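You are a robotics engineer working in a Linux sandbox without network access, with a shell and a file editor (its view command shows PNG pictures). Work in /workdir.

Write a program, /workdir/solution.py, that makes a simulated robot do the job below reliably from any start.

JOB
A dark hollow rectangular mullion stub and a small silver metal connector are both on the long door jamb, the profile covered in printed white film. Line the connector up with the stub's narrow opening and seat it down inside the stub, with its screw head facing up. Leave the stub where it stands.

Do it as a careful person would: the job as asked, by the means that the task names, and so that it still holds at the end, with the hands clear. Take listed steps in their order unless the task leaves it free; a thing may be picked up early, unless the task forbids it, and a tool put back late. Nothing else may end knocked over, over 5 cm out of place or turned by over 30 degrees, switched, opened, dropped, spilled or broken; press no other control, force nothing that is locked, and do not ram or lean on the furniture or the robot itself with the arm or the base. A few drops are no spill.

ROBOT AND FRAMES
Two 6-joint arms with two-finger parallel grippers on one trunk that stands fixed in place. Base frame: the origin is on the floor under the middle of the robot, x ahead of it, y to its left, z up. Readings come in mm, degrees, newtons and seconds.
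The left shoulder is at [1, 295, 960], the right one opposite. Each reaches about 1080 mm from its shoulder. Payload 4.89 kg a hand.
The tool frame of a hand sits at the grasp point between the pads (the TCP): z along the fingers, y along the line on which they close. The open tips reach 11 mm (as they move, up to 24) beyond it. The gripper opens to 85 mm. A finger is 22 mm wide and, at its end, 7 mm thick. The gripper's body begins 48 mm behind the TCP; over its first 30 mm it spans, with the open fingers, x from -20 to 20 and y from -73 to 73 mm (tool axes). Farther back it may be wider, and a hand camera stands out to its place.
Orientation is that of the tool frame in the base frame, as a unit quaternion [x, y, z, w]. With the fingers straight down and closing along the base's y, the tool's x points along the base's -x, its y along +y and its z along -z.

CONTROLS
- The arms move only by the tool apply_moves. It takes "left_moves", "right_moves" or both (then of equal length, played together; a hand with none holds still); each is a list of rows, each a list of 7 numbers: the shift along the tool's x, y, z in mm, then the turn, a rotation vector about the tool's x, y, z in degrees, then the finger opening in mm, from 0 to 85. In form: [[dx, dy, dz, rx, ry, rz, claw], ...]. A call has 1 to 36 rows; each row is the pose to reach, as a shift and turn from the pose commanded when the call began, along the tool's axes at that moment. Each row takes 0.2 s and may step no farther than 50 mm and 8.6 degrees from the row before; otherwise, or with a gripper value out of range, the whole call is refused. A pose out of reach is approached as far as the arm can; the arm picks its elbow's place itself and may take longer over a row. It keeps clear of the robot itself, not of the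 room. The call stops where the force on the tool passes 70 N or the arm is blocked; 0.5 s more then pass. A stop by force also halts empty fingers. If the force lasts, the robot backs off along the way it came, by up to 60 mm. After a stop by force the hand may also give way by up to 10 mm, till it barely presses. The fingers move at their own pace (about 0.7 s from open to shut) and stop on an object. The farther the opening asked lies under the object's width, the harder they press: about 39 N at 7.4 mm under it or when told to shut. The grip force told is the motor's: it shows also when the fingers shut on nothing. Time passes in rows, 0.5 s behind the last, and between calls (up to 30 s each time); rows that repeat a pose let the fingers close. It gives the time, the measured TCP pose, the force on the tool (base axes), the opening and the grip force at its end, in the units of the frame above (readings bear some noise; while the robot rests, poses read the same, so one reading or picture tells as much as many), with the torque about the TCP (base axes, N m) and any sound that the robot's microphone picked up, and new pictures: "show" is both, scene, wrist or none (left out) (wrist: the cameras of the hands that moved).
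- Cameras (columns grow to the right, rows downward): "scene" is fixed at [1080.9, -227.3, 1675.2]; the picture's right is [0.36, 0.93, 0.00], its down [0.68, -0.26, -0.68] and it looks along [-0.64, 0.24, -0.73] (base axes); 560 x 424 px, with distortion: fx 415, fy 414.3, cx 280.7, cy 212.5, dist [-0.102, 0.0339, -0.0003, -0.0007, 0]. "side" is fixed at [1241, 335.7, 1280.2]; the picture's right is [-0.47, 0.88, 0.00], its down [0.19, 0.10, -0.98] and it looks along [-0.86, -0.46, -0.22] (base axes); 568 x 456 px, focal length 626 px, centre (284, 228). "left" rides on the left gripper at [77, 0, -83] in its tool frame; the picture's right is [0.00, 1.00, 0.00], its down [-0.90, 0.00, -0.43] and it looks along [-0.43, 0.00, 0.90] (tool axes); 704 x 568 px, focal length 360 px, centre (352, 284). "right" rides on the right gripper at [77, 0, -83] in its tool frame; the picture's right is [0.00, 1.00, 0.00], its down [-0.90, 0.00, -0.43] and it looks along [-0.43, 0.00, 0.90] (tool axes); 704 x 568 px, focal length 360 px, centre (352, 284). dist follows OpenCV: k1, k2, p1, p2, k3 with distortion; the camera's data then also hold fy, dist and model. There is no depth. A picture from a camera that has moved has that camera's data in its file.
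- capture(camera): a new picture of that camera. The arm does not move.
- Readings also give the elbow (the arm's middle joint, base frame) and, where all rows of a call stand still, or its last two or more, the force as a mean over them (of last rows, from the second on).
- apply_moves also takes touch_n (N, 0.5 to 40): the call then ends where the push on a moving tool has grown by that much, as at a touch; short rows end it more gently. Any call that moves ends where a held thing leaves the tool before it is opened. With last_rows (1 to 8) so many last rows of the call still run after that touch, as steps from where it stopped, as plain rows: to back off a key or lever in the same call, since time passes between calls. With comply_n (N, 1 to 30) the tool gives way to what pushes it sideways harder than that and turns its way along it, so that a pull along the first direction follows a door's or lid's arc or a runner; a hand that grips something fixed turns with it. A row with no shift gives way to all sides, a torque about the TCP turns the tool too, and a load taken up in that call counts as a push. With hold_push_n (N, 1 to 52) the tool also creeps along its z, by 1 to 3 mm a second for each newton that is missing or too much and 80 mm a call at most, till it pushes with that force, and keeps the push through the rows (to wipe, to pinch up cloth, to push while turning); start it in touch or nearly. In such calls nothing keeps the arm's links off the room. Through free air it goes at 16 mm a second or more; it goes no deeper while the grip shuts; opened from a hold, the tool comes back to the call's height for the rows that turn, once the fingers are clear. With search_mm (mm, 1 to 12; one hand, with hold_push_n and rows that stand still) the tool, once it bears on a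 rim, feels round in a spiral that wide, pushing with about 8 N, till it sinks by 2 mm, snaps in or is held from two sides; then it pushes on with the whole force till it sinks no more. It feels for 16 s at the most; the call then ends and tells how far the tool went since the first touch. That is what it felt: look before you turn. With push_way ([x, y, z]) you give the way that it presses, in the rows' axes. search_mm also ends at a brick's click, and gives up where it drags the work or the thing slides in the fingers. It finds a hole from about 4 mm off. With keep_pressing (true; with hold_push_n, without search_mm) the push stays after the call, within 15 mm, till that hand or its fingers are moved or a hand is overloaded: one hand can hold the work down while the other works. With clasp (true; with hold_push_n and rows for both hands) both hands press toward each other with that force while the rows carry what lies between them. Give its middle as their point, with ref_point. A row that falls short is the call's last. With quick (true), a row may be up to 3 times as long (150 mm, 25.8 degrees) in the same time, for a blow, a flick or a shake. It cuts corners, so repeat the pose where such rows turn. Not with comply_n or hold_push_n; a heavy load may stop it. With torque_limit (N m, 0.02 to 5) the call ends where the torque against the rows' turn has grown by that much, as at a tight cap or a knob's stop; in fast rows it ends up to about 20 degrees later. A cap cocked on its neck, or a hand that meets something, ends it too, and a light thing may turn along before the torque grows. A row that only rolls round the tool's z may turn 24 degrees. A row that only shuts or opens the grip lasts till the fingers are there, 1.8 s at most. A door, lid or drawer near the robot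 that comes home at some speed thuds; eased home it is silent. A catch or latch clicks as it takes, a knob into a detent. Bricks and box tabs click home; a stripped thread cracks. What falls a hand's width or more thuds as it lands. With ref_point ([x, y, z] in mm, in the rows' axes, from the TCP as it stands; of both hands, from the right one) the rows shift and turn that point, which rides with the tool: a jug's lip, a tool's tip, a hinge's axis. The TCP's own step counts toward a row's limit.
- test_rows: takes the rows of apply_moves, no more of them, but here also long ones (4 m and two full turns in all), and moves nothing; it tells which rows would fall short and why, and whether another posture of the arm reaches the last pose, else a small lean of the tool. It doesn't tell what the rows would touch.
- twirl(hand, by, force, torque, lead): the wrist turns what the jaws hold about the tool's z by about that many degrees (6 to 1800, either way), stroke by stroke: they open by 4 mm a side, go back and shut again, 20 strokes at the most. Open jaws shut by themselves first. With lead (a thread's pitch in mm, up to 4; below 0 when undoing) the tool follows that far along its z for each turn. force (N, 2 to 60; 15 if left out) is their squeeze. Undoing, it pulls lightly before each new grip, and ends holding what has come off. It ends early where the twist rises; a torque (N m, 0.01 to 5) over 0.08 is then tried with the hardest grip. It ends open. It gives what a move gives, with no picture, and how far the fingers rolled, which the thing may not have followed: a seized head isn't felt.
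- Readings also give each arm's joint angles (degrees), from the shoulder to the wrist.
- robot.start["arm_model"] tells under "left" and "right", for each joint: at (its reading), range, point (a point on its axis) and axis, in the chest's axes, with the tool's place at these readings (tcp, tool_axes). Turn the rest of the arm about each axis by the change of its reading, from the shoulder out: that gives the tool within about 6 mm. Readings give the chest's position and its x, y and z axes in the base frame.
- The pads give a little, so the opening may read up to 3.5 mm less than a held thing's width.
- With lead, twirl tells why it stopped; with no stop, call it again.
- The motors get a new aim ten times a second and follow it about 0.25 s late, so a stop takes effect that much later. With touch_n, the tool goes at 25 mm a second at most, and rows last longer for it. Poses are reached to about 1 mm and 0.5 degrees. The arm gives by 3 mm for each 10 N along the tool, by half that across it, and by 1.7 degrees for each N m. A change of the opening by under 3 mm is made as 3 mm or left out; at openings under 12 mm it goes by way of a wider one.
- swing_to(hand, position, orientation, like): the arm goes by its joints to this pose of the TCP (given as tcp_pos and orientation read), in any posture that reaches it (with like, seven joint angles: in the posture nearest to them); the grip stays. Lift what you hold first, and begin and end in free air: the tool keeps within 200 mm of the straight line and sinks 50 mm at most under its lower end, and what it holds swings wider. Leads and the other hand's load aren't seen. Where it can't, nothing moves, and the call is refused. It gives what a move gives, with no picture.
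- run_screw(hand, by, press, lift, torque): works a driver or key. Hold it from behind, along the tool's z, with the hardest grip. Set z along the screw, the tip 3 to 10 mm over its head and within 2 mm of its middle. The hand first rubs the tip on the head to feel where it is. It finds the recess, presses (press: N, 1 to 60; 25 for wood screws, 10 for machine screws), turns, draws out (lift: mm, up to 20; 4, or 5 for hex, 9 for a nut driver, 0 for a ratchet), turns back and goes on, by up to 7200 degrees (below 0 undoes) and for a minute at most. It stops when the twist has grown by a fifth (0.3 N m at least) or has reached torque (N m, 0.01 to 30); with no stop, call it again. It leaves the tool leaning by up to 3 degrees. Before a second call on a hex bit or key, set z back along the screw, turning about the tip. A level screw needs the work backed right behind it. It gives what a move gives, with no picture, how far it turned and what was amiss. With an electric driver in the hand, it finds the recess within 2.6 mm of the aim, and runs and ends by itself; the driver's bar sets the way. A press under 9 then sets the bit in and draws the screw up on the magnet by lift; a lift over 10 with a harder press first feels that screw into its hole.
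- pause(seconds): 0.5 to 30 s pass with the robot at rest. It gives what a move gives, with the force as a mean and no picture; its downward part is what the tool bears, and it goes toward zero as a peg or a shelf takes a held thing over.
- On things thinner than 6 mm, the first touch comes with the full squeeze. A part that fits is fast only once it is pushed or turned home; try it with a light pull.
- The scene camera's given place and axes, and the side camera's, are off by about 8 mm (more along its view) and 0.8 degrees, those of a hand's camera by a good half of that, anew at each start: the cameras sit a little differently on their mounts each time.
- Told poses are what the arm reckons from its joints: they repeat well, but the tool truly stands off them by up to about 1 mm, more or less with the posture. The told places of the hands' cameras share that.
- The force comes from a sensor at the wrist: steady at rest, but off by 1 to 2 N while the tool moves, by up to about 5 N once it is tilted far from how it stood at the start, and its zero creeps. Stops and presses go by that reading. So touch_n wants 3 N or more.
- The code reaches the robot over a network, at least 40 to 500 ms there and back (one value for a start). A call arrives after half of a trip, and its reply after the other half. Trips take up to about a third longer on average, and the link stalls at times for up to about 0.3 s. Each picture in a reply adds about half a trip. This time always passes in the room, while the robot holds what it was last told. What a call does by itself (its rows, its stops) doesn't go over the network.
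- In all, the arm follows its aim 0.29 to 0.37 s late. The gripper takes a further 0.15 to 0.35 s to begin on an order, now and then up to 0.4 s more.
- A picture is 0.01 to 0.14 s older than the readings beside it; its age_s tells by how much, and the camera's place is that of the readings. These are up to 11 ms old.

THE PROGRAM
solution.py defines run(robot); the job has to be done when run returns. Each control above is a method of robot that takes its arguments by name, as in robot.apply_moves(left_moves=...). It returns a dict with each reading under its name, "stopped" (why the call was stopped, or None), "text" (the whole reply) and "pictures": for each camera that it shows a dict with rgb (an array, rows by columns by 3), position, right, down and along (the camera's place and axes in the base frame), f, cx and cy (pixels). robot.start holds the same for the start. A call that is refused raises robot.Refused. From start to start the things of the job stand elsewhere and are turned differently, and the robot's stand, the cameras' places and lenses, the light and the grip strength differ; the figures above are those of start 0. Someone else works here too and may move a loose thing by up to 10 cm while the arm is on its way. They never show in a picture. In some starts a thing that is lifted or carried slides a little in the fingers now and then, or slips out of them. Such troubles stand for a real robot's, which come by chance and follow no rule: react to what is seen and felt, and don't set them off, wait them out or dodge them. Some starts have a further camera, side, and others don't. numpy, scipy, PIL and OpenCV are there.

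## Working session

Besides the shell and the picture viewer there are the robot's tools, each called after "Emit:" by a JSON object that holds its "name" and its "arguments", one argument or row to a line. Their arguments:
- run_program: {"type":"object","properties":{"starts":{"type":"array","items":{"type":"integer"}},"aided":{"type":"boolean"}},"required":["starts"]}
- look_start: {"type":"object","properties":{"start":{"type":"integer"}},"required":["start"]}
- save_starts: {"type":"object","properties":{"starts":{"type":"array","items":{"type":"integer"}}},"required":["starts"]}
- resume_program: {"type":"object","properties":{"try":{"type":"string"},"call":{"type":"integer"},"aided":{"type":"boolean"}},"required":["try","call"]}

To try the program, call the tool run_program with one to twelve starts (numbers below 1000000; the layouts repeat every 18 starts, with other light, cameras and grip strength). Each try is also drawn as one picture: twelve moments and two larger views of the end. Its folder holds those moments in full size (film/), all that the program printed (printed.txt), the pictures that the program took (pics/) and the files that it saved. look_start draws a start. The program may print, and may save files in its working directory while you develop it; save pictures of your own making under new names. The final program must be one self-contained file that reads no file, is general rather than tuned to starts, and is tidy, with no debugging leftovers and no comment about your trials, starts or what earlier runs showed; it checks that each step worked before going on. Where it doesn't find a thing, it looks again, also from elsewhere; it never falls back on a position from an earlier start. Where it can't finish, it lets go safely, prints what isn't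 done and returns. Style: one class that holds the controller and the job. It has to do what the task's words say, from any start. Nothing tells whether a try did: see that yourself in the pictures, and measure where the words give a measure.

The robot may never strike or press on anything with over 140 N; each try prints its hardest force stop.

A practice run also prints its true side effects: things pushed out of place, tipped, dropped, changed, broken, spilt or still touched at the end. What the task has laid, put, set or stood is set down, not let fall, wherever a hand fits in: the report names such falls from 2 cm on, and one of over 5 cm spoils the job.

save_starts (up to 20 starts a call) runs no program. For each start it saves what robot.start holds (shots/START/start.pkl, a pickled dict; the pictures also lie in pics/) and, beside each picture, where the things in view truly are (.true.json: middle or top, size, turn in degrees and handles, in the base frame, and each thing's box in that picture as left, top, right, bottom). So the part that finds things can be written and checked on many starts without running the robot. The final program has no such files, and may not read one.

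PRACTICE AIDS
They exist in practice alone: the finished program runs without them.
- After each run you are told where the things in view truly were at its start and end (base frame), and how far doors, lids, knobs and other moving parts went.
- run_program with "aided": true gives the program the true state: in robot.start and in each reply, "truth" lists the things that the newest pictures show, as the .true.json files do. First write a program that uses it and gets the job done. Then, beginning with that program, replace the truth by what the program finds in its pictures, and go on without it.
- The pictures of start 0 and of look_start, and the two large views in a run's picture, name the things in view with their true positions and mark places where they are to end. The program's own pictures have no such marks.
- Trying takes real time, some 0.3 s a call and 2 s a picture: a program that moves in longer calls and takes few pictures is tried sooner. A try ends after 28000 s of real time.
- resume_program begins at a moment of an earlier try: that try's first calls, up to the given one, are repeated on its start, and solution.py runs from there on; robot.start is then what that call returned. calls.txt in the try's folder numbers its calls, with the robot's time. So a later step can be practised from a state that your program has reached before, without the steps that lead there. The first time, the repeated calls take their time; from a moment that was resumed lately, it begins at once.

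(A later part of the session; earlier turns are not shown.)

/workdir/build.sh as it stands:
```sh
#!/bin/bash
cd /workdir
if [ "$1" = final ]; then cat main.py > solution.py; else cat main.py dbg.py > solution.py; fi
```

Emit:
{"name": "run_program", "arguments": {
  "starts": [5013,5030,5031,5039,5010,5007],
  "aided": true
}}

```text
start 5013: the program ran to its end; ended at 79 s after 37 calls; force stops 0; side effects: none; picture: runs/025_start5013/film.png
truly, at the start (base frame, mm): mullion connector middle [878.0, -36.0, 990.0], turned -27.0 degrees; short mullion stub bore top [737.0, -34.0, 975.0], turned -75.0 degrees; jamb end channel middle [524.0, -52.0, 959.0], slid to 7.0 (shut 0.0, open 20.0); short mullion stub middle [738.0, -38.0, 997.0], turned -75.0 degrees
truly, at the end (base frame, mm): mullion connector middle [738.0, -36.0, 990.0], turned -75.0 degrees; short mullion stub bore top [737.0, -35.0, 975.0], turned -74.0 degrees
truly, parts that move: jamb end channel slides from 0 (shut) to 20 (open) mm: 7 at the start, 7 to 7 on the way, 7 at the end; first connector near cheek slides from 0 (shut) to 3 (open) mm: 3.2 at the start, 3.2 to 3.2 on the way, 3.2 at the end; first connector screw turns from 0 (shut) to 1800 (open) degrees: 1800 at the start, 1800 to 1800 on the way, 1800 at the end; first connector far cheek slides from 0 (shut) to 3 (open) mm: 3.2 at the start, 3.2 to 3.2 on the way, 3.2 at the end; first connector screw shank slides from 0 (shut) to 4 (open) mm: 4 at the start, 4 to 4 on the way, 4 at the end
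The connector is seated in the stub, screw head up.

start 5030: the program ran to its end; ended at 118 s after 60 calls; force stops 0; side effects: none; picture: runs/025_start5030/film.png
truly, at the start (base frame, mm): mullion connector middle [900.0, -27.0, 990.0], turned 166.0 degrees; short mullion stub bore top [631.0, -5.0, 975.0], turned -21.0 degrees; short mullion stub middle [635.0, -6.0, 997.0], turned -21.0 degrees; jamb end channel middle [524.0, -2.0, 959.0], slid to 7.0 (shut 0.0, open 20.0); short black offcut middle [584.0, -372.0, 812.0], turned 16.0 degrees; driver bit middle [533.0, -377.0, 810.0], turned 4.0 degrees; driver bit middle [533.0, -388.0, 810.0], turned 4.0 degrees; small bit box middle [533.0, -383.0, 807.0], turned -86.0 degrees; teal tapping block middle [616.0, -389.0, 813.0], turned -70.0 degrees
truly, at the end (base frame, mm): mullion connector middle [632.0, -4.0, 990.0], turned 160.0 degrees; short mullion stub bore top [632.0, -5.0, 975.0], turned -21.0 degrees
truly, parts that move: jamb end channel slides from 0 (shut) to 20 (open) mm: 7 at the start, 7 to 7 on the way, 7 at the end; first connector far cheek slides from 0 (shut) to 3 (open) mm: 3.2 at the start, 3.2 to 3.2 on the way, 3.2 at the end; first connector screw turns from 0 (shut) to 1800 (open) degrees: 1800 at the start, 1800 to 1800 on the way, 1800 at the end; first connector near cheek slides from 0 (shut) to 3 (open) mm: 3.2 at the start, 3.2 to 3.2 on the way, 3.2 at the end; first connector screw shank slides from 0 (shut) to 4 (open) mm: 4 at the start, 4 to 4 on the way, 4 at the end
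The connector is seated in the stub, screw head up.

start 5031: the program ran to its end; ended at 87 s after 37 calls; force stops 0; side effects: none; picture: runs/025_start5031/film.png
truly, at the start (base frame, mm): mullion connector middle [878.0, -36.0, 990.0], turned -27.0 degrees; short mullion stub bore top [737.0, -34.0, 975.0], turned -75.0 degrees; jamb end channel middle [524.0, -52.0, 959.0], slid to 7.0 (shut 0.0, open 20.0); short mullion stub middle [738.0, -38.0, 997.0], turned -75.0 degrees; driver bit middle [533.0, -427.0, 810.0], turned 4.0 degrees; driver bit middle [533.0, -438.0, 810.0], turned 4.0 degrees; short black offcut middle [584.0, -422.0, 812.0], turned 16.0 degrees; small bit box middle [533.0, -433.0, 807.0], turned -86.0 degrees; long grey offcut middle [425.0, -451.0, 805.0], turned -80.0 degrees; tall white offcut middle [561.0, -469.0, 815.0], turned -71.0 degrees; teal tapping block middle [616.0, -439.0, 813.0], turned -70.0 degrees
truly, at the end (base frame, mm): mullion connector middle [738.0, -35.0, 990.0], turned -75.0 degrees; short mullion stub bore top [737.0, -35.0, 975.0], turned -74.0 degrees
truly, parts that move: jamb end channel slides from 0 (shut) to 20 (open) mm: 7 at the start, 7 to 7 on the way, 7 at the end; first connector near cheek slides from 0 (shut) to 3 (open) mm: 3.2 at the start, 3.2 to 3.2 on the way, 3.2 at the end; first connector screw turns from 0 (shut) to 1800 (open) degrees: 1800 at the start, 1800 to 1800 on the way, 1800 at the end; first connector far cheek slides from 0 (shut) to 3 (open) mm: 3.2 at the start, 3.2 to 3.2 on the way, 3.2 at the end; first connector screw shank slides from 0 (shut) to 4 (open) mm: 4 at the start, 4 to 4 on the way, 4 at the end
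The connector is seated in the stub, screw head up.

start 5039: the program ran to its end; ended at 116 s after 60 calls; force stops 0; side effects: none; picture: runs/025_start5039/film.png
truly, at the start (base frame, mm): mullion connector middle [959.0, 38.0, 990.0], turned -11.0 degrees; short mullion stub bore top [611.0, -20.0, 975.0], turned 180.0 degrees; short mullion stub middle [607.0, -20.0, 997.0], turned 180.0 degrees; jamb end channel middle [524.0, -2.0, 959.0], slid to 7.0 (shut 0.0, open 20.0)
truly, at the end (base frame, mm): mullion connector middle [610.0, -19.0, 990.0], turned 0.0 degrees; short mullion stub bore top [610.0, -20.0, 975.0], turned 180.0 degrees
truly, parts that move: jamb end channel slides from 0 (shut) to 20 (open) mm: 7 at the start, 7 to 7 on the way, 7 at the end; first connector near cheek slides from 0 (shut) to 3 (open) mm: 3.2 at the start, 3.2 to 3.2 on the way, 3.2 at the end; first connector screw turns from 0 (shut) to 1800 (open) degrees: 1800 at the start, 1800 to 1800 on the way, 1800 at the end; first connector far cheek slides from 0 (shut) to 3 (open) mm: 3.2 at the start, 3.2 to 3.2 on the way, 3.2 at the end
The connector is seated in the stub, screw head up.

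start 5010: the program ran to its end; ended at 172 s after 82 calls; force stops 0; side effects: none; picture: runs/025_start5010/film.png
truly, at the start (base frame, mm): mullion connector middle [905.0, 41.0, 990.0], turned -116.0 degrees; short mullion stub bore top [698.0, 61.0, 975.0], turned -73.0 degrees; jamb end channel middle [524.0, 48.0, 959.0], slid to 7.0 (shut 0.0, open 20.0)
truly, at the end (base frame, mm): mullion connector middle [698.0, 60.0, 990.0], turned -73.0 degrees; short mullion stub bore top [698.0, 60.0, 975.0], turned -73.0 degrees
truly, parts that move: jamb end channel slides from 0 (shut) to 20 (open) mm: 7 at the start, 7 to 7 on the way, 7 at the end; first connector near cheek slides from 0 (shut) to 3 (open) mm: 3.2 at the start, 3.2 to 3.2 on the way, 3.2 at the end; first connector screw turns from 0 (shut) to 1800 (open) degrees: 1800 at the start, 1800 to 1800 on the way, 1800 at the end; first connector far cheek slides from 0 (shut) to 3 (open) mm: 3.2 at the start, 3.2 to 3.2 on the way, 3.2 at the end; first connector screw shank slides from 0 (shut) to 4 (open) mm: 4 at the start, 4 to 4 on the way, 4 at the end
Setback: the connector slipped out of the fingers.
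The connector is seated in the stub, screw head up.

start 5007: the program ran to its end; ended at 124 s after 55 calls; force stops 0; side effects: none; picture: runs/025_start5007/film.png
truly, at the start (base frame, mm): mullion connector middle [882.0, 16.0, 990.0], turned 139.0 degrees; short mullion stub bore top [613.0, 8.0, 975.0], turned -102.0 degrees; short mullion stub middle [612.0, 4.0, 997.0], turned -102.0 degrees; jamb end channel middle [574.0, -2.0, 959.0], slid to 7.0 (shut 0.0, open 20.0)
truly, at the end (base frame, mm): mullion connector middle [613.0, 7.0, 990.0], turned 78.0 degrees; short mullion stub bore top [613.0, 7.0, 975.0], turned -102.0 degrees
truly, parts that move: jamb end channel slides from 0 (shut) to 20 (open) mm: 7 at the start, 7 to 7 on the way, 7 at the end; first connector far cheek slides from 0 (shut) to 3 (open) mm: 3.2 at the start, 3.2 to 3.2 on the way, 3.2 at the end; first connector screw turns from 0 (shut) to 1800 (open) degrees: 1800 at the start, 1800 to 1800 on the way, 1800 at the end; first connector near cheek slides from 0 (shut) to 3 (open) mm: 3.2 at the start, 3.2 to 3.2 on the way, 3.2 at the end; first connector screw shank slides from 0 (shut) to 4 (open) mm: 4 at the start, 4 to 4 on the way, 4 at the end
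The connector is seated in the stub, screw head up.
```

```bash
cd /workdir && ./build.sh final && cmp main.py solution.py && echo same && awk 'length>120' solution.py | wc -l && wc -l solution.py && grep -n -i "debug\|dbg\|truth\|open(" solution.py
```

```text
same
0
869 solution.py
```

```bash
cd /workdir && sed -n 1,450p solution.py
```

```text
"""Seat the mullion connector inside the mullion stub on the door jamb.

The hand cameras find the jamb, the stub and the connector by fitting edge models to their pictures. A hand takes
the connector by its ends, lines it up over the stub's bore by sight and lowers it till it touches. A connector that
lies too far out or has tipped over is first set down where it can be taken like that.

Lengths are in mm and angles in degrees; poses are 4 x 4 transforms in the base frame.
"""
from collections import Counter, namedtuple
from contextlib import suppress
from functools import lru_cache
from itertools import cycle, islice, product
from types import SimpleNamespace

import cv2
import numpy as np
from numpy.linalg import inv, norm
from scipy.spatial.transform import Rotation

HANDS = {"left": 1, "right": -1}     # the sign of y on each hand's side
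LENGTH, WIDTH, HEIGHT = 62, 42, 30   # of the connector
RIM = 45                             # height of the stub
FILM_HALF = 47.2                     # half the width of the film on the jamb
WORKING_HEIGHT = 975                 # about where to look for the jamb's top
REACH, TWIST = 812, 166              # most stretch of an arm, most turn of its last joint
LOW, HIGH = 22, RIM + 20             # how high the connector is carried over the jamb and over the stub
HOVER = 65                           # how far above its grip a hand stops to look
NEAR = 200                           # closer to the camera than this, edges are sought in a wider strip
CONVINCING = 0.48                    # least quality of a fit that counts as seeing a thing
VIEWPOINTS = [("right", -35, 260), ("left", 35, 260), ("right", -70, 200), ("left", 70, 200)]  # hand, y, height


# Geometry

def frame(x=0, y=0, z=0, yaw=0, pitch=0, roll=0):
    """Rigid transform: a shift (mm), then turns about z, y and x (degrees)."""
    (cz, cy, cx), (sz, sy, sx) = np.cos(np.radians([yaw, pitch, roll])), np.sin(np.radians([yaw, pitch, roll]))
    return np.array([[cz * cy, cz * sy * sx - sz * cx, cz * sy * cx + sz * sx, x],
                     [sz * cy, sz * sy * sx + cz * cx, sz * sy * cx - cz * sx, y],
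                     [-sy, cy * sx, cy * cx, z],
                     [0, 0, 0, 1]])


def coords(pose):
    """The six numbers that frame() turns into this transform."""
    return np.r_[pose[:3, 3], np.degrees([np.arctan2(pose[1, 0], pose[0, 0]), -np.arcsin(np.clip(pose[2, 0], -1, 1)),
                                          np.arctan2(pose[2, 1], pose[2, 2])])]


def moved(pose, points):
    return points @ pose[:3, :3].T + pose[:3, 3]


def turned(pose, point, vector):
    """The pose after a turn about a point, both given in base axes; vector is the turn's axis and angle."""
    turn = np.eye(4)
    turn[:3, :3] = Rotation.from_rotvec(vector).as_matrix()
    return frame(*point) @ turn @ frame(*-point) @ pose


def lattice(*ranges):
    return np.array(list(product(*ranges)), float)


def span(half, step):
    """Evenly spaced values from -half to half, with 0 among them."""
    return np.arange(-int(half / step), int(half / step) + 1) * step


# Models of the things: samples of their edges, and boxes that hide what lies behind them

def line(a, b, count, bright=(0, 0, 0)):
    """Samples of a straight edge: place, direction, and the brighter side where that is known."""
    a, b = np.array(a, float), np.array(b, float)
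    places = a + (np.arange(count)[:, None] + 0.5) / count * (b - a)
    return np.hstack([places, np.tile([*(b - a) / norm(b - a), *bright], (count, 1))])


def arc(centre, radius, start, end, count, bright=0):
    """Samples of a level round edge, like those of line()."""
    angles = np.radians(start + (end - start) * (np.arange(count) + 0.5) / count)
    out = np.stack([np.cos(angles), np.sin(angles), 0 * angles], 1)
    return np.hstack([centre + radius * out, np.cross([0, 0, 1], out), bright * out])


def mirrored(rows, axes):
    rows = np.array(rows, float)
    for axis in axes:
        rows = np.vstack([rows, rows * np.where(np.arange(rows.shape[1]) % 3 == axis, -1, 1)])
    return rows


def solids(rows, axes):
    """Boxes as (lowest corner, highest corner), mirrored in the given axes."""
    return np.sort(mirrored(np.reshape(rows, (-1, 6)), axes).reshape(-1, 2, 3), axis=1)


def model(edges, boxes, axes):
    edges = mirrored(np.vstack(edges), axes)
    return SimpleNamespace(points=edges[:, :3], along=edges[:, 3:6], bright=edges[:, 6:], boxes=solids(boxes, axes))


def stub_model():
    """Origin at the foot of the bore, x along it toward the T-shaped end."""
    top = 44.2

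    def lengthwise(y, a, b, count, bright, z=top):
        return line((a, y, z), (b, y, z), count, (0, bright, 0))

    def crosswise(x, a, b, count, bright, z=top):
        return line((x, a, z), (x, b, z), count, (bright, 0, 0))

    edges = [lengthwise(27.1, -55, 53, 26, -1), lengthwise(24.4, -47, 50, 24, 1),
             lengthwise(27.1, -55, 53, 10, 1, 0), lengthwise(24.4, -47, 50, 5, -1, 0),
             lengthwise(9.8, 53.5, 58.5, 1, 1), lengthwise(12.2, 53.5, 58.5, 1, -1),
             crosswise(-55.9, 15, 27, 3, 1), crosswise(-53.7, 15, 24, 2, -1),
             crosswise(62.2, 0, 27, 7, -1), crosswise(62.2, 0, 27, 3, 1, 0),
             arc((-49, 14, top), 3.07, -55, 55, 2, -1), arc((48.7, 14, top), 3.07, 80, 280, 4, -1)]
    for x, bright, resume in ((-50, 1, 18), (-47.3, -1, 18), (50, 1, 18), (52.9, -1, 13), (59, 1, 13)):
        edges += [crosswise(x, 0, 9.5, 3, bright), crosswise(x, resume, 24, (29 - resume) // 5, bright)]
    walls = [[-55.9, 24.4, 0, 53.5, 27.1, top], [-50, -1, 0, -47.3, 27.1, top], [50, -1, 0, 52.9, 27.1, top],
             [59, -1, 0, 62.2, 27.1, top], [-55.9, 15, 0, -53.7, 27.1, top]]
    return model(edges, walls, [1])


def connector_model():
    """Origin at the middle of the foot, x along it, z toward the screw head."""
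    top, cheek, wedge, rib, plate = 29.2, 25, 21.3, 18.1, 8.7
    end_block = [line((30.1, 0, top), (30.1, 19, top), 6), line((20.5, 0, top), (20.5, 19, top), 6),
                 line((20.5, 19.6, top), (29, 19.6, top), 3), line((20, 20.9, plate), (29, 20.9, plate), 2),
                 line((30.4, 20.6, 10), (30.4, 20.6, 28), 5), line((18.2, 20, 10), (18.2, 20, 28), 5),
                 arc((24.5, 11, 29.5), 3.7, 0, 360, 6, 1)]
    side = [line((0, 16.4, cheek), (14, 16.4, cheek), 4), line((0, 20.7, cheek), (14, 20.7, cheek), 4),
            line((14.8, 17, cheek), (14.8, 20.5, cheek), 1), line((15, 20.7, 10), (15, 20.7, 24.5), 4),
            line((0, 20.7, 8), (14, 20.7, 8), 2)]
    middle = [line((11.5, 0, wedge), (11.5, 14, wedge), 4), line((0, 15.1, wedge), (10.5, 15.1, wedge), 3),
              arc((0, 0, 31), 4.7, 0, 90, 3), *(line((12, y, rib), (17.5, y, rib), 1) for y in (1.1, 10.9, 13.1))]
    foot = [line((0, 18, 0.3), (29, 18, 0.3), 8), line((30.8, 0, 0.3), (30.8, 17, 0.3), 5),
            line((30.4, 18, 1), (30.4, 18, 7), 2)]
    blocks = [[18.5, -1, plate, 30, 19.5, top], [-1, 16.4, 8, 14.8, 20.7, cheek], [-1, -1, 6, 11.5, 15.1, wedge],
              [-1, -1, 0.3, 30.4, 18, plate + 1]]
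    return model(end_block + side + middle + foot, blocks, [0, 1])


def tip_depth(opening):
    """How far the finger tips reach beyond the TCP."""
    return np.sqrt(57.5 ** 2 - (opening / 2 - 5.5) ** 2) - 33


def finger_model(opening):
    y, z = opening / 2, tip_depth(opening)
    edges = [line((11, y + 1.44, z - 35), (11, y + 1.44, z - 6), 10, (0, 1, 0)),
             line((11, y + 6.6, z - 35), (11, y + 6.6, z - 18), 6, (0, -1, 0)),
             line((11, y + 6.6, z - 13), (11, y + 6.6, z - 5), 3),
             line((-11, y + 0.1, z - 35), (-11, y + 0.1, z - 6), 10),
             line((-6, y + 0.1, z + 0.34), (6, y + 0.1, z + 0.34), 5),
             line((11, y + 2, z - 37.4), (11, y + 6, z - 37.4), 4, (0, 0, 1)),
             line((10, y + 1.5, z - 1.8), (10, y + 6, z - 1.8), 4)]
    return model(edges, [], [1])


def hand_boxes(opening):
    """The fingers, their links and the gripper's body, in the tool frame."""
    y, z = opening / 2, tip_depth(opening)
    return solids([[-12, y - 1, z - 38, 12, y + 8, z + 1], [-10, y, z - 40, 10, y + 16, z - 6],
                   [-20, y - 6, z - 70, 20, y + 33, z - 38], [-36, -1, -140, 36, 60, -62]], [1])


STUB, CONNECTOR = stub_model(), connector_model()
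FILM = model([line((-200, FILM_HALF, 0), (200, FILM_HALF, 0), 60, (0, -1, 0))], [], [1])
STUB_BULK = np.array([[-56, -27.1, 0], [62.2, 27.1, RIM]])
BORE = frame(x=1.2)              # the middle of the bore in the stub's frame
DOWN = frame(pitch=180)          # a tool with its fingers straight down
CAMERA = np.array([77, 0, -83])  # about where a hand's camera sits in its tool frame


# Finding things in pictures

def make_view(picture):
    """A picture with its edge directions and its camera's pose."""
    image = cv2.GaussianBlur(np.sqrt(picture["rgb"].astype(np.float32) + 8), (0, 0), 0.8)
    gx, gy = (cv2.Sobel(image, -1, *order, scale=1 / 8) for order in ((1, 0), (0, 1)))
    xx, yy, xy = (gx * gx).mean(2), (gy * gy).mean(2), (gx * gy).mean(2)
    directions = np.dstack([xx - yy, 2 * xy]) / (xx + yy + 0.2 ** 2)[..., None]
    u, _, vt = np.linalg.svd(np.array([picture[axis] for axis in ("right", "down", "along")], float).T)
    camera = frame(*picture["position"])
    camera[:3, :3] = u @ vt
    return SimpleNamespace(image=image, directions=cv2.GaussianBlur(directions, (0, 0), 1.8), camera=camera,
                           focus=picture["f"], centre=np.array([picture["cx"], picture["cy"]], float))


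def pixels(view, points):
    """Where points, given in the camera's frame, lie in the picture."""
    return view.focus * points[..., :2] / np.maximum(points[..., 2:], 1) + view.centre


def hidden(eye, points, boxes):
    """Which of the points lie behind a box, seen from the eye."""
    rays = (points - eye)[:, None]
    rays = np.where(np.abs(rays) < 1e-6, 1e-6, rays)
    a, b = (boxes[:, 0] + 0.4 - eye) / rays, (boxes[:, 1] - 0.4 - eye) / rays
    enter, leave = np.minimum(a, b).max(2), np.maximum(a, b).min(2)
    return ((enter < leave) & (enter < 1) & (leave > 0)).any(1)


def outline(view, shape, pose, screens=()):
    """The model's edge samples that face the camera and lie behind none of the screens (boxes, pose)."""
    local = inv(view.camera) @ pose
    points = moved(local, shape.points)
    at = pixels(view, points)
    along = pixels(view, points + shape.along @ local[:3, :3].T) - at
    length = norm(along, axis=1)
    keep = length > 0.25 * view.focus / norm(points, axis=1)
    for boxes, place in ((shape.boxes, pose), *screens):
        into = inv(place) @ view.camera
        keep &= ~hidden(into[:3, 3], moved(into, points), boxes)
    along /= np.maximum(length, 1e-9)[:, None]
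    across = along[:, ::-1] * [-1, 1]
    sign = np.sign(((pixels(view, points + shape.bright @ local[:3, :3].T) - at) * across).sum(1))
    inside = (at > 4).all(1) & (at < np.array(view.image.shape[1::-1]) - 5).all(1)
    return SimpleNamespace(points=points, at=at, along=along, across=across, sign=sign, facing=keep, seen=keep & inside)


def scan(view, shape, poses, shifts, count, screens=()):
    """The likeliest few of all these poses under all these shifts (base axes), by edge direction."""
    offsets = (shifts @ view.camera[:3, :3]).astype(np.float32)
    found = []
    for pose in poses:
        edge = outline(view, shape, pose, screens)
        if edge.facing.sum() < 20:
            found.append((-1, pose))
            continue
        x, y, z = (offsets[:, k, None] + edge.points[edge.facing, k].astype(np.float32) for k in range(3))
        scale = np.float32(view.focus) / np.maximum(z, 1)
        cx, cy = view.centre.astype(np.float32)
        field = cv2.remap(view.directions, x * scale + cx, y * scale + cy, cv2.INTER_LINEAR)
        nx, ny = edge.across[edge.facing].T
        wanted = np.stack([nx * nx - ny * ny, 2 * nx * ny], 1).astype(np.float32)
        scores = field.reshape(len(shifts), -1) @ wanted.ravel() / len(wanted)
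        found.append((scores.max(), frame(*shifts[scores.argmax()]) @ pose))
    return sorted(found, key=lambda hit: -hit[0])[:count]


def match(view, edge, reach):
    """For each seen edge sample: the offset (pixels) to the best real edge nearby, and how well that fits."""
    at, along, across, sign = (a[edge.seen] for a in (edge.at, edge.along, edge.across, edge.sign))
    half = int(np.ceil(2.5 * reach)) + 1
    steps = np.arange(-half - 1, half + 1) + 0.5
    grid = (at[:, None, None] + steps[:, None] * across[:, None, None]
            + np.array([-1.5, 0, 1.5])[:, None, None] * along[:, None, None]).reshape(len(at), -1, 2)
    patch = cv2.remap(view.image, grid.astype(np.float32), None, cv2.INTER_LINEAR, borderMode=cv2.BORDER_REPLICATE)
    patch = patch.reshape(len(at), 3, len(steps), 3)
    rise = np.diff(patch.mean(1), axis=1)
    skew = (patch[:, 2] - patch[:, 0]) / 3
    power, skew = (rise ** 2).mean(2), (((skew[:, 1:] + skew[:, :-1]) / 2) ** 2).mean(2)
    good = np.clip((power - 3 * skew) / (power + 0.15 ** 2), 0, 1) * (sign[:, None] * rise.sum(2) >= 0)
    before, here, after = (np.sqrt(power[:, k:k + 2 * half - 1]) for k in range(3))
    peak = (here >= before) & (here > after)
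    offset = np.arange(1 - half, half) + peak * 0.5 * (before - after) / np.minimum(before - 2 * here + after, -1e-9)
    score = peak * good[:, 1:-1] * np.exp(-0.5 * (offset / reach) ** 2)
    best = np.arange(len(at)), score.argmax(1)
    return offset[best], score[best]


def refine(view, shape, pose, spread, screens=(), reaches=(3, 2, 1.5, 1, 1)):
    """Pull the model onto the picture's edges; spread is how far each of its six coordinates may be off."""
    spread, change = np.asarray(spread, float), np.zeros(6)
    local = inv(view.camera) @ pose
    for reach in np.multiply(reaches, np.clip(NEAR / norm(local[:3, 3]), 1, 2)):
        edge = outline(view, shape, pose @ frame(*change), screens)
        if edge.seen.sum() < 20:
            return SimpleNamespace(pose=pose, quality=0.0, count=0, share=0.0)
        offset, score = match(view, edge, reach)
        nudged = [pixels(view, moved(local @ frame(*(change + nudge)), shape.points[edge.seen]))
                  for nudge in 0.01 * np.eye(6)]
        slopes = ((np.array(nudged) - edge.at[edge.seen]) * edge.across[edge.seen]).sum(2).T / 0.01
        step = np.zeros(6)
        for _ in range(4):
            weight = score / (reach ** 2 + 2 * (slopes @ step - offset) ** 2)
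            step = np.linalg.solve(slopes.T @ (slopes * weight[:, None]) + np.diag(spread ** -2),
                                   slopes.T @ (weight * offset) - change / spread ** 2)
        change += step
    return SimpleNamespace(pose=pose @ frame(*change), quality=score.mean(), count=len(score),
                           share=edge.seen.sum() / outline(view, shape, pose).facing.sum())


def film_contrast(view, pose, along, across):
    """How much a white band with dark grooves beside it stands out, for each place of its middle."""
    band = np.arange(across[0] - 55, across[-1] + 56)
    at = pixels(view, moved(inv(view.camera) @ pose, lattice(along, band, [0]))).reshape(len(along), -1, 2)
    grey = cv2.remap(view.image, at.astype(np.float32), None, cv2.INTER_LINEAR, borderMode=cv2.BORDER_REPLICATE)

    def strip(offset, width):
        return cv2.blur(grey.mean(2), (width, 1))[:, 55 + offset:55 + offset + len(across)]

    left, right, middle = strip(51, 5), strip(-51, 5), strip(0, 81)
    return np.min([strip(44, 5) - left, strip(-44, 5) - right, middle - left, middle - right], axis=0).clip(0)


def find_jamb(view, level):
    """The pose of the jamb's top at about this height, with x along it from where its film begins; or None."""
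    across, tries = span(160, 1), []
    for yaw, rise in product(span(12, 1), span(30, 10)):
        pose = frame(view.camera[0, 3] + 90, view.camera[1, 3], level + rise, yaw)
        contrast = film_contrast(view, pose, span(150, 10), across).mean(0)
        tries.append((contrast.max(), pose @ frame(y=across[contrast.argmax()])))
    contrast, pose = max(tries, key=lambda entry: entry[0])
    fit = refine(view, FILM, pose, [0.01, 3, 8, 1, 0.01, 0.01], view.screens)
    if contrast < 1 or fit.quality < 0.4:
        return None
    along = np.arange(-330, 100, 5)
    plain = film_contrast(view, fit.pose, along, [0])[:, 0] > 0.3 * contrast
    return fit.pose @ frame(x=along[np.convolve(plain, np.ones(3), "valid").argmax()])


def resting(turn, ground=(0, 0, 0)):
    """The connector's pose when it is turned like this and lies on this point."""
    pose = turn.copy()
    pose[:3, 3] = np.add(ground, [0, 0, np.abs(turn[2, :3]) @ [LENGTH, WIDTH, HEIGHT] / 2])
    return pose @ frame(z=-HEIGHT / 2)


QUARTER_TURNS = [frame(roll=90), frame(roll=-90), frame(pitch=90), frame(pitch=-90)]
STANDING = [frame()]
FALLEN = [frame(z=RIM), *map(resting, [*QUARTER_TURNS, frame(roll=180)])]


def best_fit(view, shape, hits, screens):
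    """The best of these rough poses of a thing that lies flat on one face, or None if none is convincing."""
    def fit(pose):
        return refine(view, shape, pose, [4, 4, 4, *(0.5 + 3.5 * np.abs(pose[2, 2::-1]))], screens)

    fits = [fit(pose) for _, pose in sorted(hits, key=lambda hit: -hit[0])[:12]]
    best = max((f for f in fits if f.share > 0.3), key=lambda f: f.quality, default=None)
    if best and shape is STUB:
        best = max(best, *(fit(best.pose @ frame(x, yaw=180)) for x in (0, 3, 6)), key=lambda f: f.quality)
    if not best or best.quality < CONVINCING:
        return None
    up = best.pose[:3, :3] @ np.round(best.pose[2, :3])
    best.pose = turned(best.pose, moved(best.pose, shape.points.mean(0)), np.cross(up, [0, 0, 1]))
    return best


def search(view, shape, jamb, screens=(), stance=np.eye(4)):
    """Look for a thing along all of the jamb that this picture shows."""
    hits = []
    for x in range(-180, 720, 90):
        place = jamb @ frame(x)
        at = pixels(view, moved(inv(view.camera), place[:3, 3]))
        if (np.abs(at - view.centre) < view.centre + 60).all():
            poses = [place @ frame(yaw=yaw) @ stance for yaw in range(0, 360 if shape is STUB else 180, 6)]
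            hits += scan(view, shape, poses, lattice(span(46, 2.5), span(60, 2.5), [0]), 8)
    return best_fit(view, shape, hits, [*view.screens, *screens])


def track(view, shape, pose, screens=()):
    """Look for a thing about where it was."""
    screens = [*view.screens, *screens]
    poses = [turned(pose, pose[:3, 3], np.radians([0, 0, yaw])) for yaw in span(6, 2)]
    hits = scan(view, shape, poses, lattice(span(12, 1), span(12, 1), span(4, 2)), 4, screens)
    return best_fit(view, shape, hits, screens)


def in_sight(view, shape, pose):
    """Whether the picture would show most of a thing that lies there."""
    return outline(view, shape, pose, view.screens).seen.sum() > 0.8 * outline(view, shape, pose).facing.sum()


def locate(views, shape, jamb, screens=(), stances=STANDING):
    """The pose of a thing that these pictures together bear out best, or None."""
    def evidence(pose):
        fits = [refine(view, shape, pose, [2, 2, 2, 1, 1, 1], [*view.screens, *screens]) for view in views]
        return sum(fit.count * (fit.quality - 0.4) for fit in fits)

    found = [search(view, shape, jamb, screens, stance) for view, stance in product(views, stances)]
    best = max((fit.pose for fit in found if fit), key=evidence, default=None)
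    return best if best is not None and evidence(best) > 32 else None


def apart(a, b, symmetry=180):
    """Coordinates of b in the frame a, for a thing that looks the same after a turn by symmetry."""
    gap = coords(inv(a) @ b)
    gap[3] = (gap[3] + symmetry / 2) % symmetry - symmetry / 2
    return gap


def facing(pose, like):
    """The pose or its half turn, whichever is nearer to the other one."""
    return pose if pose[:3, 0] @ like[:3, 0] > 0 else pose @ frame(yaw=180)


# The arms and their grips

def filled(boxes):
    """Points all through these boxes."""
    return np.vstack([lattice(*(np.linspace(a, b, int((b - a) / 8) + 2) for a, b in box.T)) for box in boxes])


@lru_cache(None)
def hand_points(opening):
    """Points all through a hand and its camera, in the tool frame."""
    return filled([*hand_boxes(opening), np.array([[40, -28, -120], [105, 28, -66]])])


CONNECTOR_POINTS = filled([np.array([[-LENGTH / 2, -WIDTH / 2, 0], [LENGTH / 2, WIDTH / 2, HEIGHT]])])
JOINT_POINTS = np.array([frame(yaw=a, pitch=b)[:3, 0] * 64 for a, b in lattice(span(180, 15), range(0, 91, 15))])


def posture(hand, tool):
    """For a tool pose: the arm's stretch and heading, its last joint's angle and the places of its wrist joints."""
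    side, fingers = HANDS[hand], tool[:3, 2]
    base = np.array([60, 420 * side, 960])
    wrist = tool[:3, 3] - 242 * fingers - base
    heading = np.arctan2(wrist[1], wrist[0]) + side * np.arcsin(134 / max(norm(wrist[:2]), 134))
    shoulder = np.array([-np.sin(heading), np.cos(heading), 0])
    link = np.cross(fingers, shoulder)
    link /= norm(link)
    joints = np.cumsum([wrist, -100 * link, side * 134 * shoulder], axis=0)
    return SimpleNamespace(stretch=norm(joints[2]), heading=np.degrees(heading), joints=base + joints,
                           twist=np.degrees(np.arctan2(link @ tool[:3, 1], -link @ tool[:3, 0])))


def arm_points(hand, tool, opening):
    return np.vstack([moved(tool, hand_points(opening)), *(j + JOINT_POINTS for j in posture(hand, tool).joints)])


def to_aim(hand, tool):
    """A tool pose as six coordinates, its yaw counted so that the wrist stays clear of its end stops."""
    aim, heading = coords(tool @ DOWN), posture(hand, tool).heading
    aim[3] = heading + (aim[3] - heading + 180) % 360 - 180
    return aim


def between(hand, a, b, pace):
    """Tool poses after a and up to b, in steps no longer than pace."""
    a, b = to_aim(hand, a), to_aim(hand, b)
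    count = int(max(norm(b[:3] - a[:3]) / pace, norm(b[3:] - a[3:]) / 5.5)) + 1
    return [frame(*aim) @ DOWN for aim in np.linspace(a, b, count + 1)[1:]]


def grips(turns, tilts, depth=10):
    """Ways to hold the connector: by its ends (a turn of +-90) or its cheeks (0 or 180), tilted against its z."""
    for hand, turn, tilt in product(HANDS, turns, tilts):
        width, rise = (LENGTH, 9) if turn % 180 else (WIDTH, 6)
        aim = frame(0, 0, HEIGHT / 2 + (rise if abs(tilt) <= 90 else -rise), turn, tilt)
        yield Grip(hand, turn, tilt, width, aim @ DOWN @ frame(z=depth - tip_depth(width)))


Grip = namedtuple("Grip", "hand turn tilt width tool")
Plan = namedtuple("Plan", "cost grip goal final")
```

```bash
cd /workdir && sed -n 451,900p solution.py
```

```text
GRIPS = [*grips((-90, 0, 90, 180), range(-175, 181, 5)), *grips((0, 180), (-90, 90), depth=-19)]
INSERTING_GRIPS = [grip for grip in GRIPS if grip.width == LENGTH and abs(grip.tilt) <= 15]


def approach(tool):
    """Tool poses from the place for looking down to the grip."""
    return [tool @ frame(z=HOVER * share / tool[2, 2]) for share in (1, 0.7, 0.4, 0.2, 0)]


class Setback(Exception):
    """A step did not work; the job goes on from a fresh look."""


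class DeadEnd(Setback):
    """The pictures show no way to go on."""


class ConnectorJob:
    """Controls the robot and does the job."""

    def __init__(self, robot):
        self.robot = robot
        self.readings = dict(robot.start)
        self.opening = dict.fromkeys(HANDS, 85)
        self.mounts = {hand: [] for hand in HANDS}  # measurements of how each hand's camera sits
        self.viewpoints = cycle(VIEWPOINTS)
        self.failures = Counter()                   # setbacks with each kind of grip
        self.level = WORKING_HEIGHT                 # height of the jamb's top
        self.margin = 0                             # room that a plan leaves to obstacles and the arm's limits
        self.hand = self.grip = None
        self.held = None                            # the tool's pose in the connector's frame while it holds it
        self.jamb = self.stub = self.connector = None

    # Moving

    def tool(self):
        pose = frame(*self.readings[self.hand + "_tcp_pos"])
        pose[:3, :3] = Rotation.from_quat(self.readings[self.hand + "_orientation"]).as_matrix()
        return pose

    def width(self):
        return self.readings[self.hand + "_gripper_width"]

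    def send(self, rows, **options):
        rows = [[*map(float, row), float(self.opening[self.hand])] for row in rows]
        self.readings.update(self.robot.apply_moves(**{self.hand + "_moves": rows}, **options))
        return self.readings["stopped"]

    def set_fingers(self, opening):
        self.opening[self.hand] = opening
        self.send(np.zeros((3, 6)))

    def follow(self, stations, pace=30, **options):
        """Take the tool through these poses; tells whether a touch ended the move."""
        origin = self.tool()
        tools = [self.within_reach(tool) for a, b in zip([origin, *stations], stations)
                 for tool in between(self.hand, a, b, pace)]
        while tools:
            rows = []
            while tools and len(rows) < 36:
                step = inv(origin) @ tools[0]
                turn = Rotation.from_matrix(step[:3, :3]).as_rotvec(degrees=True)
                if rows and norm(turn) > 85:
                    break
                rows.append([*step[:3, 3], *turn])
                last = tools.pop(0)
            stopped = self.send(rows, **options)
            self.check_hold()
            if stopped and "touch_n" in options:
                return True
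            origin = self.tool()
            if stopped or norm(origin[:3, 3] - last[:3, 3]) > 7:
                raise Setback(f"the {self.hand} arm did not get there ({stopped or 'it fell short'})")
        return False

    def within_reach(self, tool):
        """The tool pose, drawn toward the shoulder if it would overstretch the arm."""
        inward = np.array([60, 420 * HANDS[self.hand]]) - tool[:2, 3]
        while posture(self.hand, tool).stretch > REACH:
            tool = frame(*inward / norm(inward)) @ tool
        return tool

    def aloft(self, tool):
        """The tool pose, raised if need be till it is well above everything on the jamb."""
        return frame(z=max(0, self.level + RIM + 55 - tool[2, 3])) @ tool

    def travel(self, target):
        here = self.tool()
        if norm(here[:3, 3] - target[:3, 3]) < 25 and norm(apart(here, target, 360)[3:]) < 15:
            self.follow([target])
        else:
            self.follow([self.aloft(here), self.aloft(target), target])

    def park(self):
        self.travel(frame(330, 400 * HANDS[self.hand], 1280) @ DOWN)

    def use(self, hand):
        """Make this the working hand, with the other one out of its way."""
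        if hand != self.hand:
            self.hand = next(other for other in HANDS if other != hand)
            self.park()
            self.hand = hand

    def check_hold(self):
        if self.held is not None and self.width() < self.grip.width - 5:
            self.release(3.5)
            raise Setback("the connector slipped out of the fingers")

    def release(self, margin):
        self.held = None
        self.set_fingers(self.grip.width + margin)

    # Seeing

    def look(self):
        """A picture from the working hand; the open fingers in it show how its camera really sits."""
        self.readings.update(self.robot.pause(seconds=0.5))
        self.check_hold()
        view = make_view(self.robot.capture(camera=self.hand)["pictures"][self.hand])
        view.tool = self.tool()
        view.screens = [(hand_boxes(self.width()), view.tool)]
        mounts = self.mounts[self.hand]
        if self.width() > 83:
            fingers = finger_model(self.width())
            shifts = lattice(span(17, 1.3), span(17, 1.3), span(32, 2)) @ view.camera[:3, :3].T
            (_, guess), = scan(view, fingers, [view.tool], shifts, 1)
            fit = refine(view, fingers, guess, [3, 3, 3, 0.3, 0.3, 0.3])
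            if fit.quality > 0.55:
                mounts.append(coords(inv(fit.pose) @ view.camera))
        if mounts:
            view.camera = view.tool @ frame(*np.median(mounts, axis=0))
        return view

    def look_from(self, x, y, height, lean):
        """Look down at the jamb from this place of the camera, leaning the view away from the robot."""
        turn = frame(pitch=-lean) @ frame(yaw=90 * HANDS[self.hand], pitch=25.5) @ DOWN
        self.opening[self.hand] = 85
        self.travel(frame(*np.array([x, y, self.level + height]) - moved(turn, CAMERA)) @ turn)
        return self.look()

    def survey(self):
        """Find the jamb, the stub and the connector from above; where one is missing, look from elsewhere."""
        for hand, y, height in islice(self.viewpoints, len(VIEWPOINTS)):
            self.use(hand)
            views = [self.look_from(x, y, height, lean) for x, lean in ((590, 0), (760, 0), (880, 20))]
            sightings = [self.jamb, *(find_jamb(view, self.level) for view in views)]
            jambs = [jamb for jamb in sightings if jamb is not None]
            if not jambs:
                continue
            self.level = sorted(jamb[2, 3] for jamb in jambs)[len(jambs) // 2]
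            self.jamb = min((jamb for jamb in jambs if abs(jamb[2, 3] - self.level) < 4), key=lambda jamb: jamb[0, 3])
            self.stub = locate(views, STUB, self.jamb)
            if self.stub is None:
                continue
            for stances in (STANDING, FALLEN):
                self.connector = locate(views, CONNECTOR, self.jamb, [(STUB.boxes, self.stub)], stances)
                if self.connector is not None:
                    return
        raise DeadEnd("the stub was not found" if self.stub is None else "the connector was not found")

    def see_connector(self, view):
        """Update the places of the loose connector and, if it is in view, of the stub."""
        stub = track(view, STUB, self.stub)
        if stub and stub.share > 0.55:
            self.stub = stub.pose
        elif not stub and in_sight(view, STUB, self.stub):
            raise Setback("the stub is not where it was")
        screens = [(STUB.boxes, self.stub)]
        part = track(view, CONNECTOR, self.connector, screens) or search(view, CONNECTOR, self.jamb, screens)
        if not part:
            raise Setback("the connector is not where it was")
        self.connector = facing(part.pose, self.connector)

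    def see_held(self, view):
        """Measure how the connector sits between the pads, and return its pose."""
        shifts = lattice(span(13, 0.7), span(1.4, 0.7), span(16, 0.7)) @ view.tool[:3, :3].T
        spread = [1, 3, 3, 0.7, 0.4, 0.7] if self.grip.width == LENGTH else [3, 1, 3, 0.7, 0.7, 0.4]
        fits = {}
        for turn in span(16, 8):
            expected = view.tool @ frame(pitch=turn) @ inv(self.grip.tool)
            (_, guess), = scan(view, CONNECTOR, [expected], shifts, 1, view.screens)
            fits[turn] = refine(view, CONNECTOR, guess, spread, view.screens)
        fit = fits[0]
        if fit.quality < max(0.45, *(other.quality - 0.08 for other in fits.values())):
            raise Setback("the connector does not sit square in the fingers")
        self.held = inv(fit.pose) @ view.tool
        return fit.pose

    def seated(self):
        """Whether the connector was last seen upright at the foot of the bore and in line with it."""
        gap = np.abs(apart(self.stub @ BORE, self.connector))
        return bool((gap < [19, 6, 5, 9, 5, 5]).all())

    # Planning

    def clearance(self, points):
        """The least gap between these points and the stub or the channel across the jamb's near end."""
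        local = moved(inv(self.stub), points)
        along, _, up = moved(inv(self.jamb), points).T
        return min(np.maximum(STUB_BULK[0] - local, local - STUB_BULK[1]).max(1).min(),
                   np.maximum(along, up - RIM).min())

    def reachable(self, grip, tool, slack=0):
        """Whether the arm gets to this pose, with the fingers closing level and leaning by no more than they can."""
        if tool[2, 2] > -0.55 or abs(tool[2, 1]) > 0.2:
            return False
        arm = posture(grip.hand, tool)
        return arm.stretch < REACH + slack - 2 * self.margin and abs(arm.twist) < TWIST - self.margin

    def can_grip(self, grip, part):
        tool = part @ grip.tool
        if not (self.reachable(grip, tool) and self.reachable(grip, approach(tool)[0])):
            return False
        points = np.vstack([arm_points(grip.hand, tool, grip.width),
                            *(arm_points(grip.hand, station, grip.width + 16) for station in approach(tool))])
        ground = moved(part, CONNECTOR_POINTS)[:, 2].min()
        return self.clearance(points) > self.margin and points[:, 2].min() > ground + 2

    def route(self, grip, held, start, goal):
        """Tool poses that carry the connector to above the goal: low over the jamb, high near what stands on it."""
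        tools, near = [], []
        for tool in (start @ held, *between(grip.hand, start @ held, goal @ held, 20)):
            load = moved(tool @ inv(held), CONNECTOR_POINTS)
            down = np.array([0, 0, self.stub[2, 3] - load[:, 2].min()])
            tools.append(frame(*down) @ tool)
            points = np.vstack([load, arm_points(grip.hand, tool, grip.width)])
            near.append(self.clearance(points + down + [0, 0, LOW - 8]) < 6)
        return [frame(z=HIGH if any(near[max(k - 1, 0):k + 2]) else LOW) @ tool for k, tool in enumerate(tools)]

    def can_carry(self, grip, start, goal):
        return self.reachable(grip, frame(z=HIGH) @ goal @ grip.tool) and all(
            self.reachable(grip, tool, 15) and self.clearance(arm_points(grip.hand, tool, grip.width)) > self.margin
            for tool in self.route(grip, grip.tool, start, goal))

    def effort(self, grip, start, goal):
        """What speaks against a carry: a leaning hand, most of all with its camera low; turning; stretching."""
        a, b = (to_aim(grip.hand, place @ grip.tool) for place in (start, goal))
        stretch = max(posture(grip.hand, place @ grip.tool).stretch for place in (start, goal))
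        return (max(a[4], -1.5 * a[4]) + abs(b[3] - a[3]) / 20 + norm(b[:2] - a[:2]) / 8 + max(0, stretch - 740) / 15
                + 10 * (grip.width == WIDTH) + 3 * (grip.hand != self.hand) + 12 * self.failures[grip.hand, grip.turn])

    def plan_insertion(self, part):
        """The easiest way to take the connector by its ends straight into the stub, if there is one."""
        plans = [Plan(self.effort(grip, part, goal), grip, goal, final=True)
                 for grip, goal in product(INSERTING_GRIPS, (self.stub @ BORE, self.stub @ BORE @ frame(yaw=180)))
                 if self.reachable(grip, part @ grip.tool)]
        return next((plan for plan in sorted(plans, key=lambda plan: plan.cost)
                     if self.can_grip(plan.grip, part) and self.can_carry(plan.grip, part, plan.goal)), None)

    def remaining(self, part):
        """A measure of the work that is left when the connector lies there."""
        if plan := self.plan_insertion(part):
            return plan.cost
        if part[2, 2] > 0.9:
            return 200 + part[0, 3]
        rolling = (grip for grip in GRIPS if abs(grip.tilt) == (45 if part[2, 2] > -0.9 else 135))
        return 2000 * (2 - part[2, 2]) - 1000 * any(self.can_grip(grip, part) for grip in rolling)

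    def plan_shift(self, part):
        """A way to set the connector down on the jamb where it is more upright, nearer or easier to take."""
        usable = [grip for grip in GRIPS if self.can_grip(grip, part)]
        turns = [part] + [part @ turn for turn in QUARTER_TURNS if (part @ turn)[2, 2] > part[2, 2] + 0.5]
        plans, work = [], self.remaining(part)
        for x, yaw, turn in product(range(60, 520, 25), range(0, 360, 30), turns):
            spot = resting(frame(yaw=yaw) @ turn, moved(self.jamb, np.array([x, 0, 0])))
            options = [grip for grip in usable if self.reachable(grip, spot @ grip.tool)]
            if not options or self.clearance(moved(spot, CONNECTOR_POINTS)) < 15:
                continue
            if (left := self.remaining(spot)) < work - 25:
                plans += [Plan(left + self.effort(grip, part, spot), grip, spot, final=False) for grip in options]
        return next((plan for plan in sorted(plans, key=lambda plan: plan.cost)
                     if self.can_grip(plan.grip, plan.goal) and self.can_carry(plan.grip, part, plan.goal)), None)

    def plan_move(self, part):
        """The connector's next move; only if there is none with room to spare, one without."""
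        for margin in (4, 0):
            self.margin = margin
            if plan := self.plan_insertion(part) or self.plan_shift(part):
                return plan
        raise DeadEnd("neither hand can get at the connector")

    # The job

    def aim(self):
        """Bring a hand over the connector, planning anew as long as that turns out to lie elsewhere."""
        for _ in range(5):
            expected = self.connector
            plan = self.plan_move(expected)
            self.grip = plan.grip
            self.use(plan.grip.hand)
            self.opening[self.hand] = 85
            self.travel(approach(expected @ plan.grip.tool)[0])
            self.see_connector(self.look())
            gap = apart(expected, self.connector)
            if norm(gap[:3]) < 8 and norm(gap[3:]) < 5:
                return plan
        raise Setback("the connector does not stay in one place")

    def pick(self):
        """Go down round the connector, see that it is between the fingers and grip it."""
        way, expected = approach(self.connector @ self.grip.tool), self.connector
        self.opening[self.hand] = self.grip.width + 16
        self.follow(way[1:3], 15)
        if self.follow(way[3:], 5, touch_n=5):
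            raise Setback("the fingers touched something on the way down")
        part = track(self.look(), CONNECTOR, expected, [(STUB.boxes, self.stub)])
        if not part or norm(apart(expected, part.pose)) > 6:
            raise Setback("the connector is not between the fingers")
        self.set_fingers(self.grip.width - 9)
        if abs(self.width() - self.grip.width) > 3.5:
            self.release(16)
            raise Setback("the fingers did not close on the connector")
        self.held = self.grip.tool

    def route_to(self, goal):
        return self.route(self.grip, self.held, self.tool() @ inv(self.held), goal)

    def carry(self, goal):
        """Lift the connector, see that it sits well in the fingers and take it to above the goal."""
        self.follow(self.route_to(goal)[:1], 10)
        self.see_held(self.look())
        if norm(apart(self.grip.tool, self.held)[:3]) > 9:
            raise Setback("the connector has slid to the finger tips")
        self.follow(self.route_to(goal), 22)

    def lower(self, goal):
        """Lower the connector on to the goal till it touches; tells whether it got all the way down."""
        touched = self.follow([frame(z=-10) @ goal @ self.held], 4, touch_n=4)
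        return touched and (self.tool() @ inv(self.held))[2, 3] - goal[2, 3] < 12

    def set_down(self, spot):
        self.connector = spot
        self.see_held(self.look())
        if not self.lower(spot):
            raise Setback("the connector did not come to stand on the jamb")
        self.release(16)
        self.follow(approach(self.tool())[::-1], 15)

    def line_up(self, goal):
        """Bring the connector just over the bore by what the hand's camera shows of both."""
        for _ in range(5):
            view = self.look()
            part = self.see_held(view)
            screens = [(CONNECTOR.boxes, part)]
            stub = track(view, STUB, self.stub, screens) or search(view, STUB, self.jamb, screens)
            if not stub:
                raise Setback("the stub is not where it was")
            self.stub = stub.pose
            goal = facing(self.stub @ BORE, goal)
            gap = np.abs(apart(goal, part))
            if gap[[0, 1, 3]].max() < 2 and gap[2] < RIM + 10:
                self.follow([goal @ frame(z=RIM + 3) @ self.held], 4)
                return goal
            self.follow([goal @ frame(z=HIGH if norm(gap[:2]) > 15 else RIM + 7) @ self.held], 15)
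        raise Setback("the connector could not be lined up with the stub")

    def insert(self, goal):
        """Lower the connector into the bore, let go and look at how it stands there."""
        for _ in range(4):
            goal = self.line_up(goal)
            if self.lower(goal):
                self.connector = goal
                self.release(3.5)
                self.follow([frame(z=HOVER) @ self.tool()], 8)
                self.set_fingers(85)
                self.see_connector(self.look())
                return
            print("The connector did not go down; lining it up again.")
            self.follow([goal @ frame(z=HIGH) @ self.held], 8)
        raise Setback("the connector does not go into the stub")

    def attempt(self):
        """From a fresh look on, move the connector till it is seen seated."""
        self.survey()
        for _ in range(7):
            if self.seated():
                return
            plan = self.aim()
            self.pick()
            self.carry(plan.goal)
            if plan.final:
                self.insert(plan.goal)
            else:
                self.set_down(plan.goal)
        raise Setback("the connector did not get into the stub")

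    def withdraw(self):
        """Put whatever is held back where it stood, or else down where it is, and lift the hand clear."""
        with suppress(Setback, self.robot.Refused):
            if self.held is not None:
                self.follow(self.route_to(self.connector), 22)
                self.set_down(self.connector)
        with suppress(Setback, self.robot.Refused):
            if self.held is not None:
                self.follow([frame(z=-HIGH - 10) @ self.tool()], 4, touch_n=4)
        with suppress(Setback, self.robot.Refused):
            if self.held is not None:
                self.release(3.5)
            self.follow([self.aloft(self.tool())], 10)

    def run(self):
        patience = 12
        while patience > 0:
            try:
                self.attempt()
                self.park()
                print("The connector is seated in the stub, screw head up.")
                return
            except (Setback, self.robot.Refused) as setback:
                print(f"Setback: {setback}.")
                patience -= 4 if isinstance(setback, DeadEnd) else 1
                if self.grip:
                    self.failures[self.grip.hand, self.grip.turn] += 1
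                self.withdraw()
        print("Not done: the connector is not seated in the stub.")


def run(robot):
    ConnectorJob(robot).run()
```

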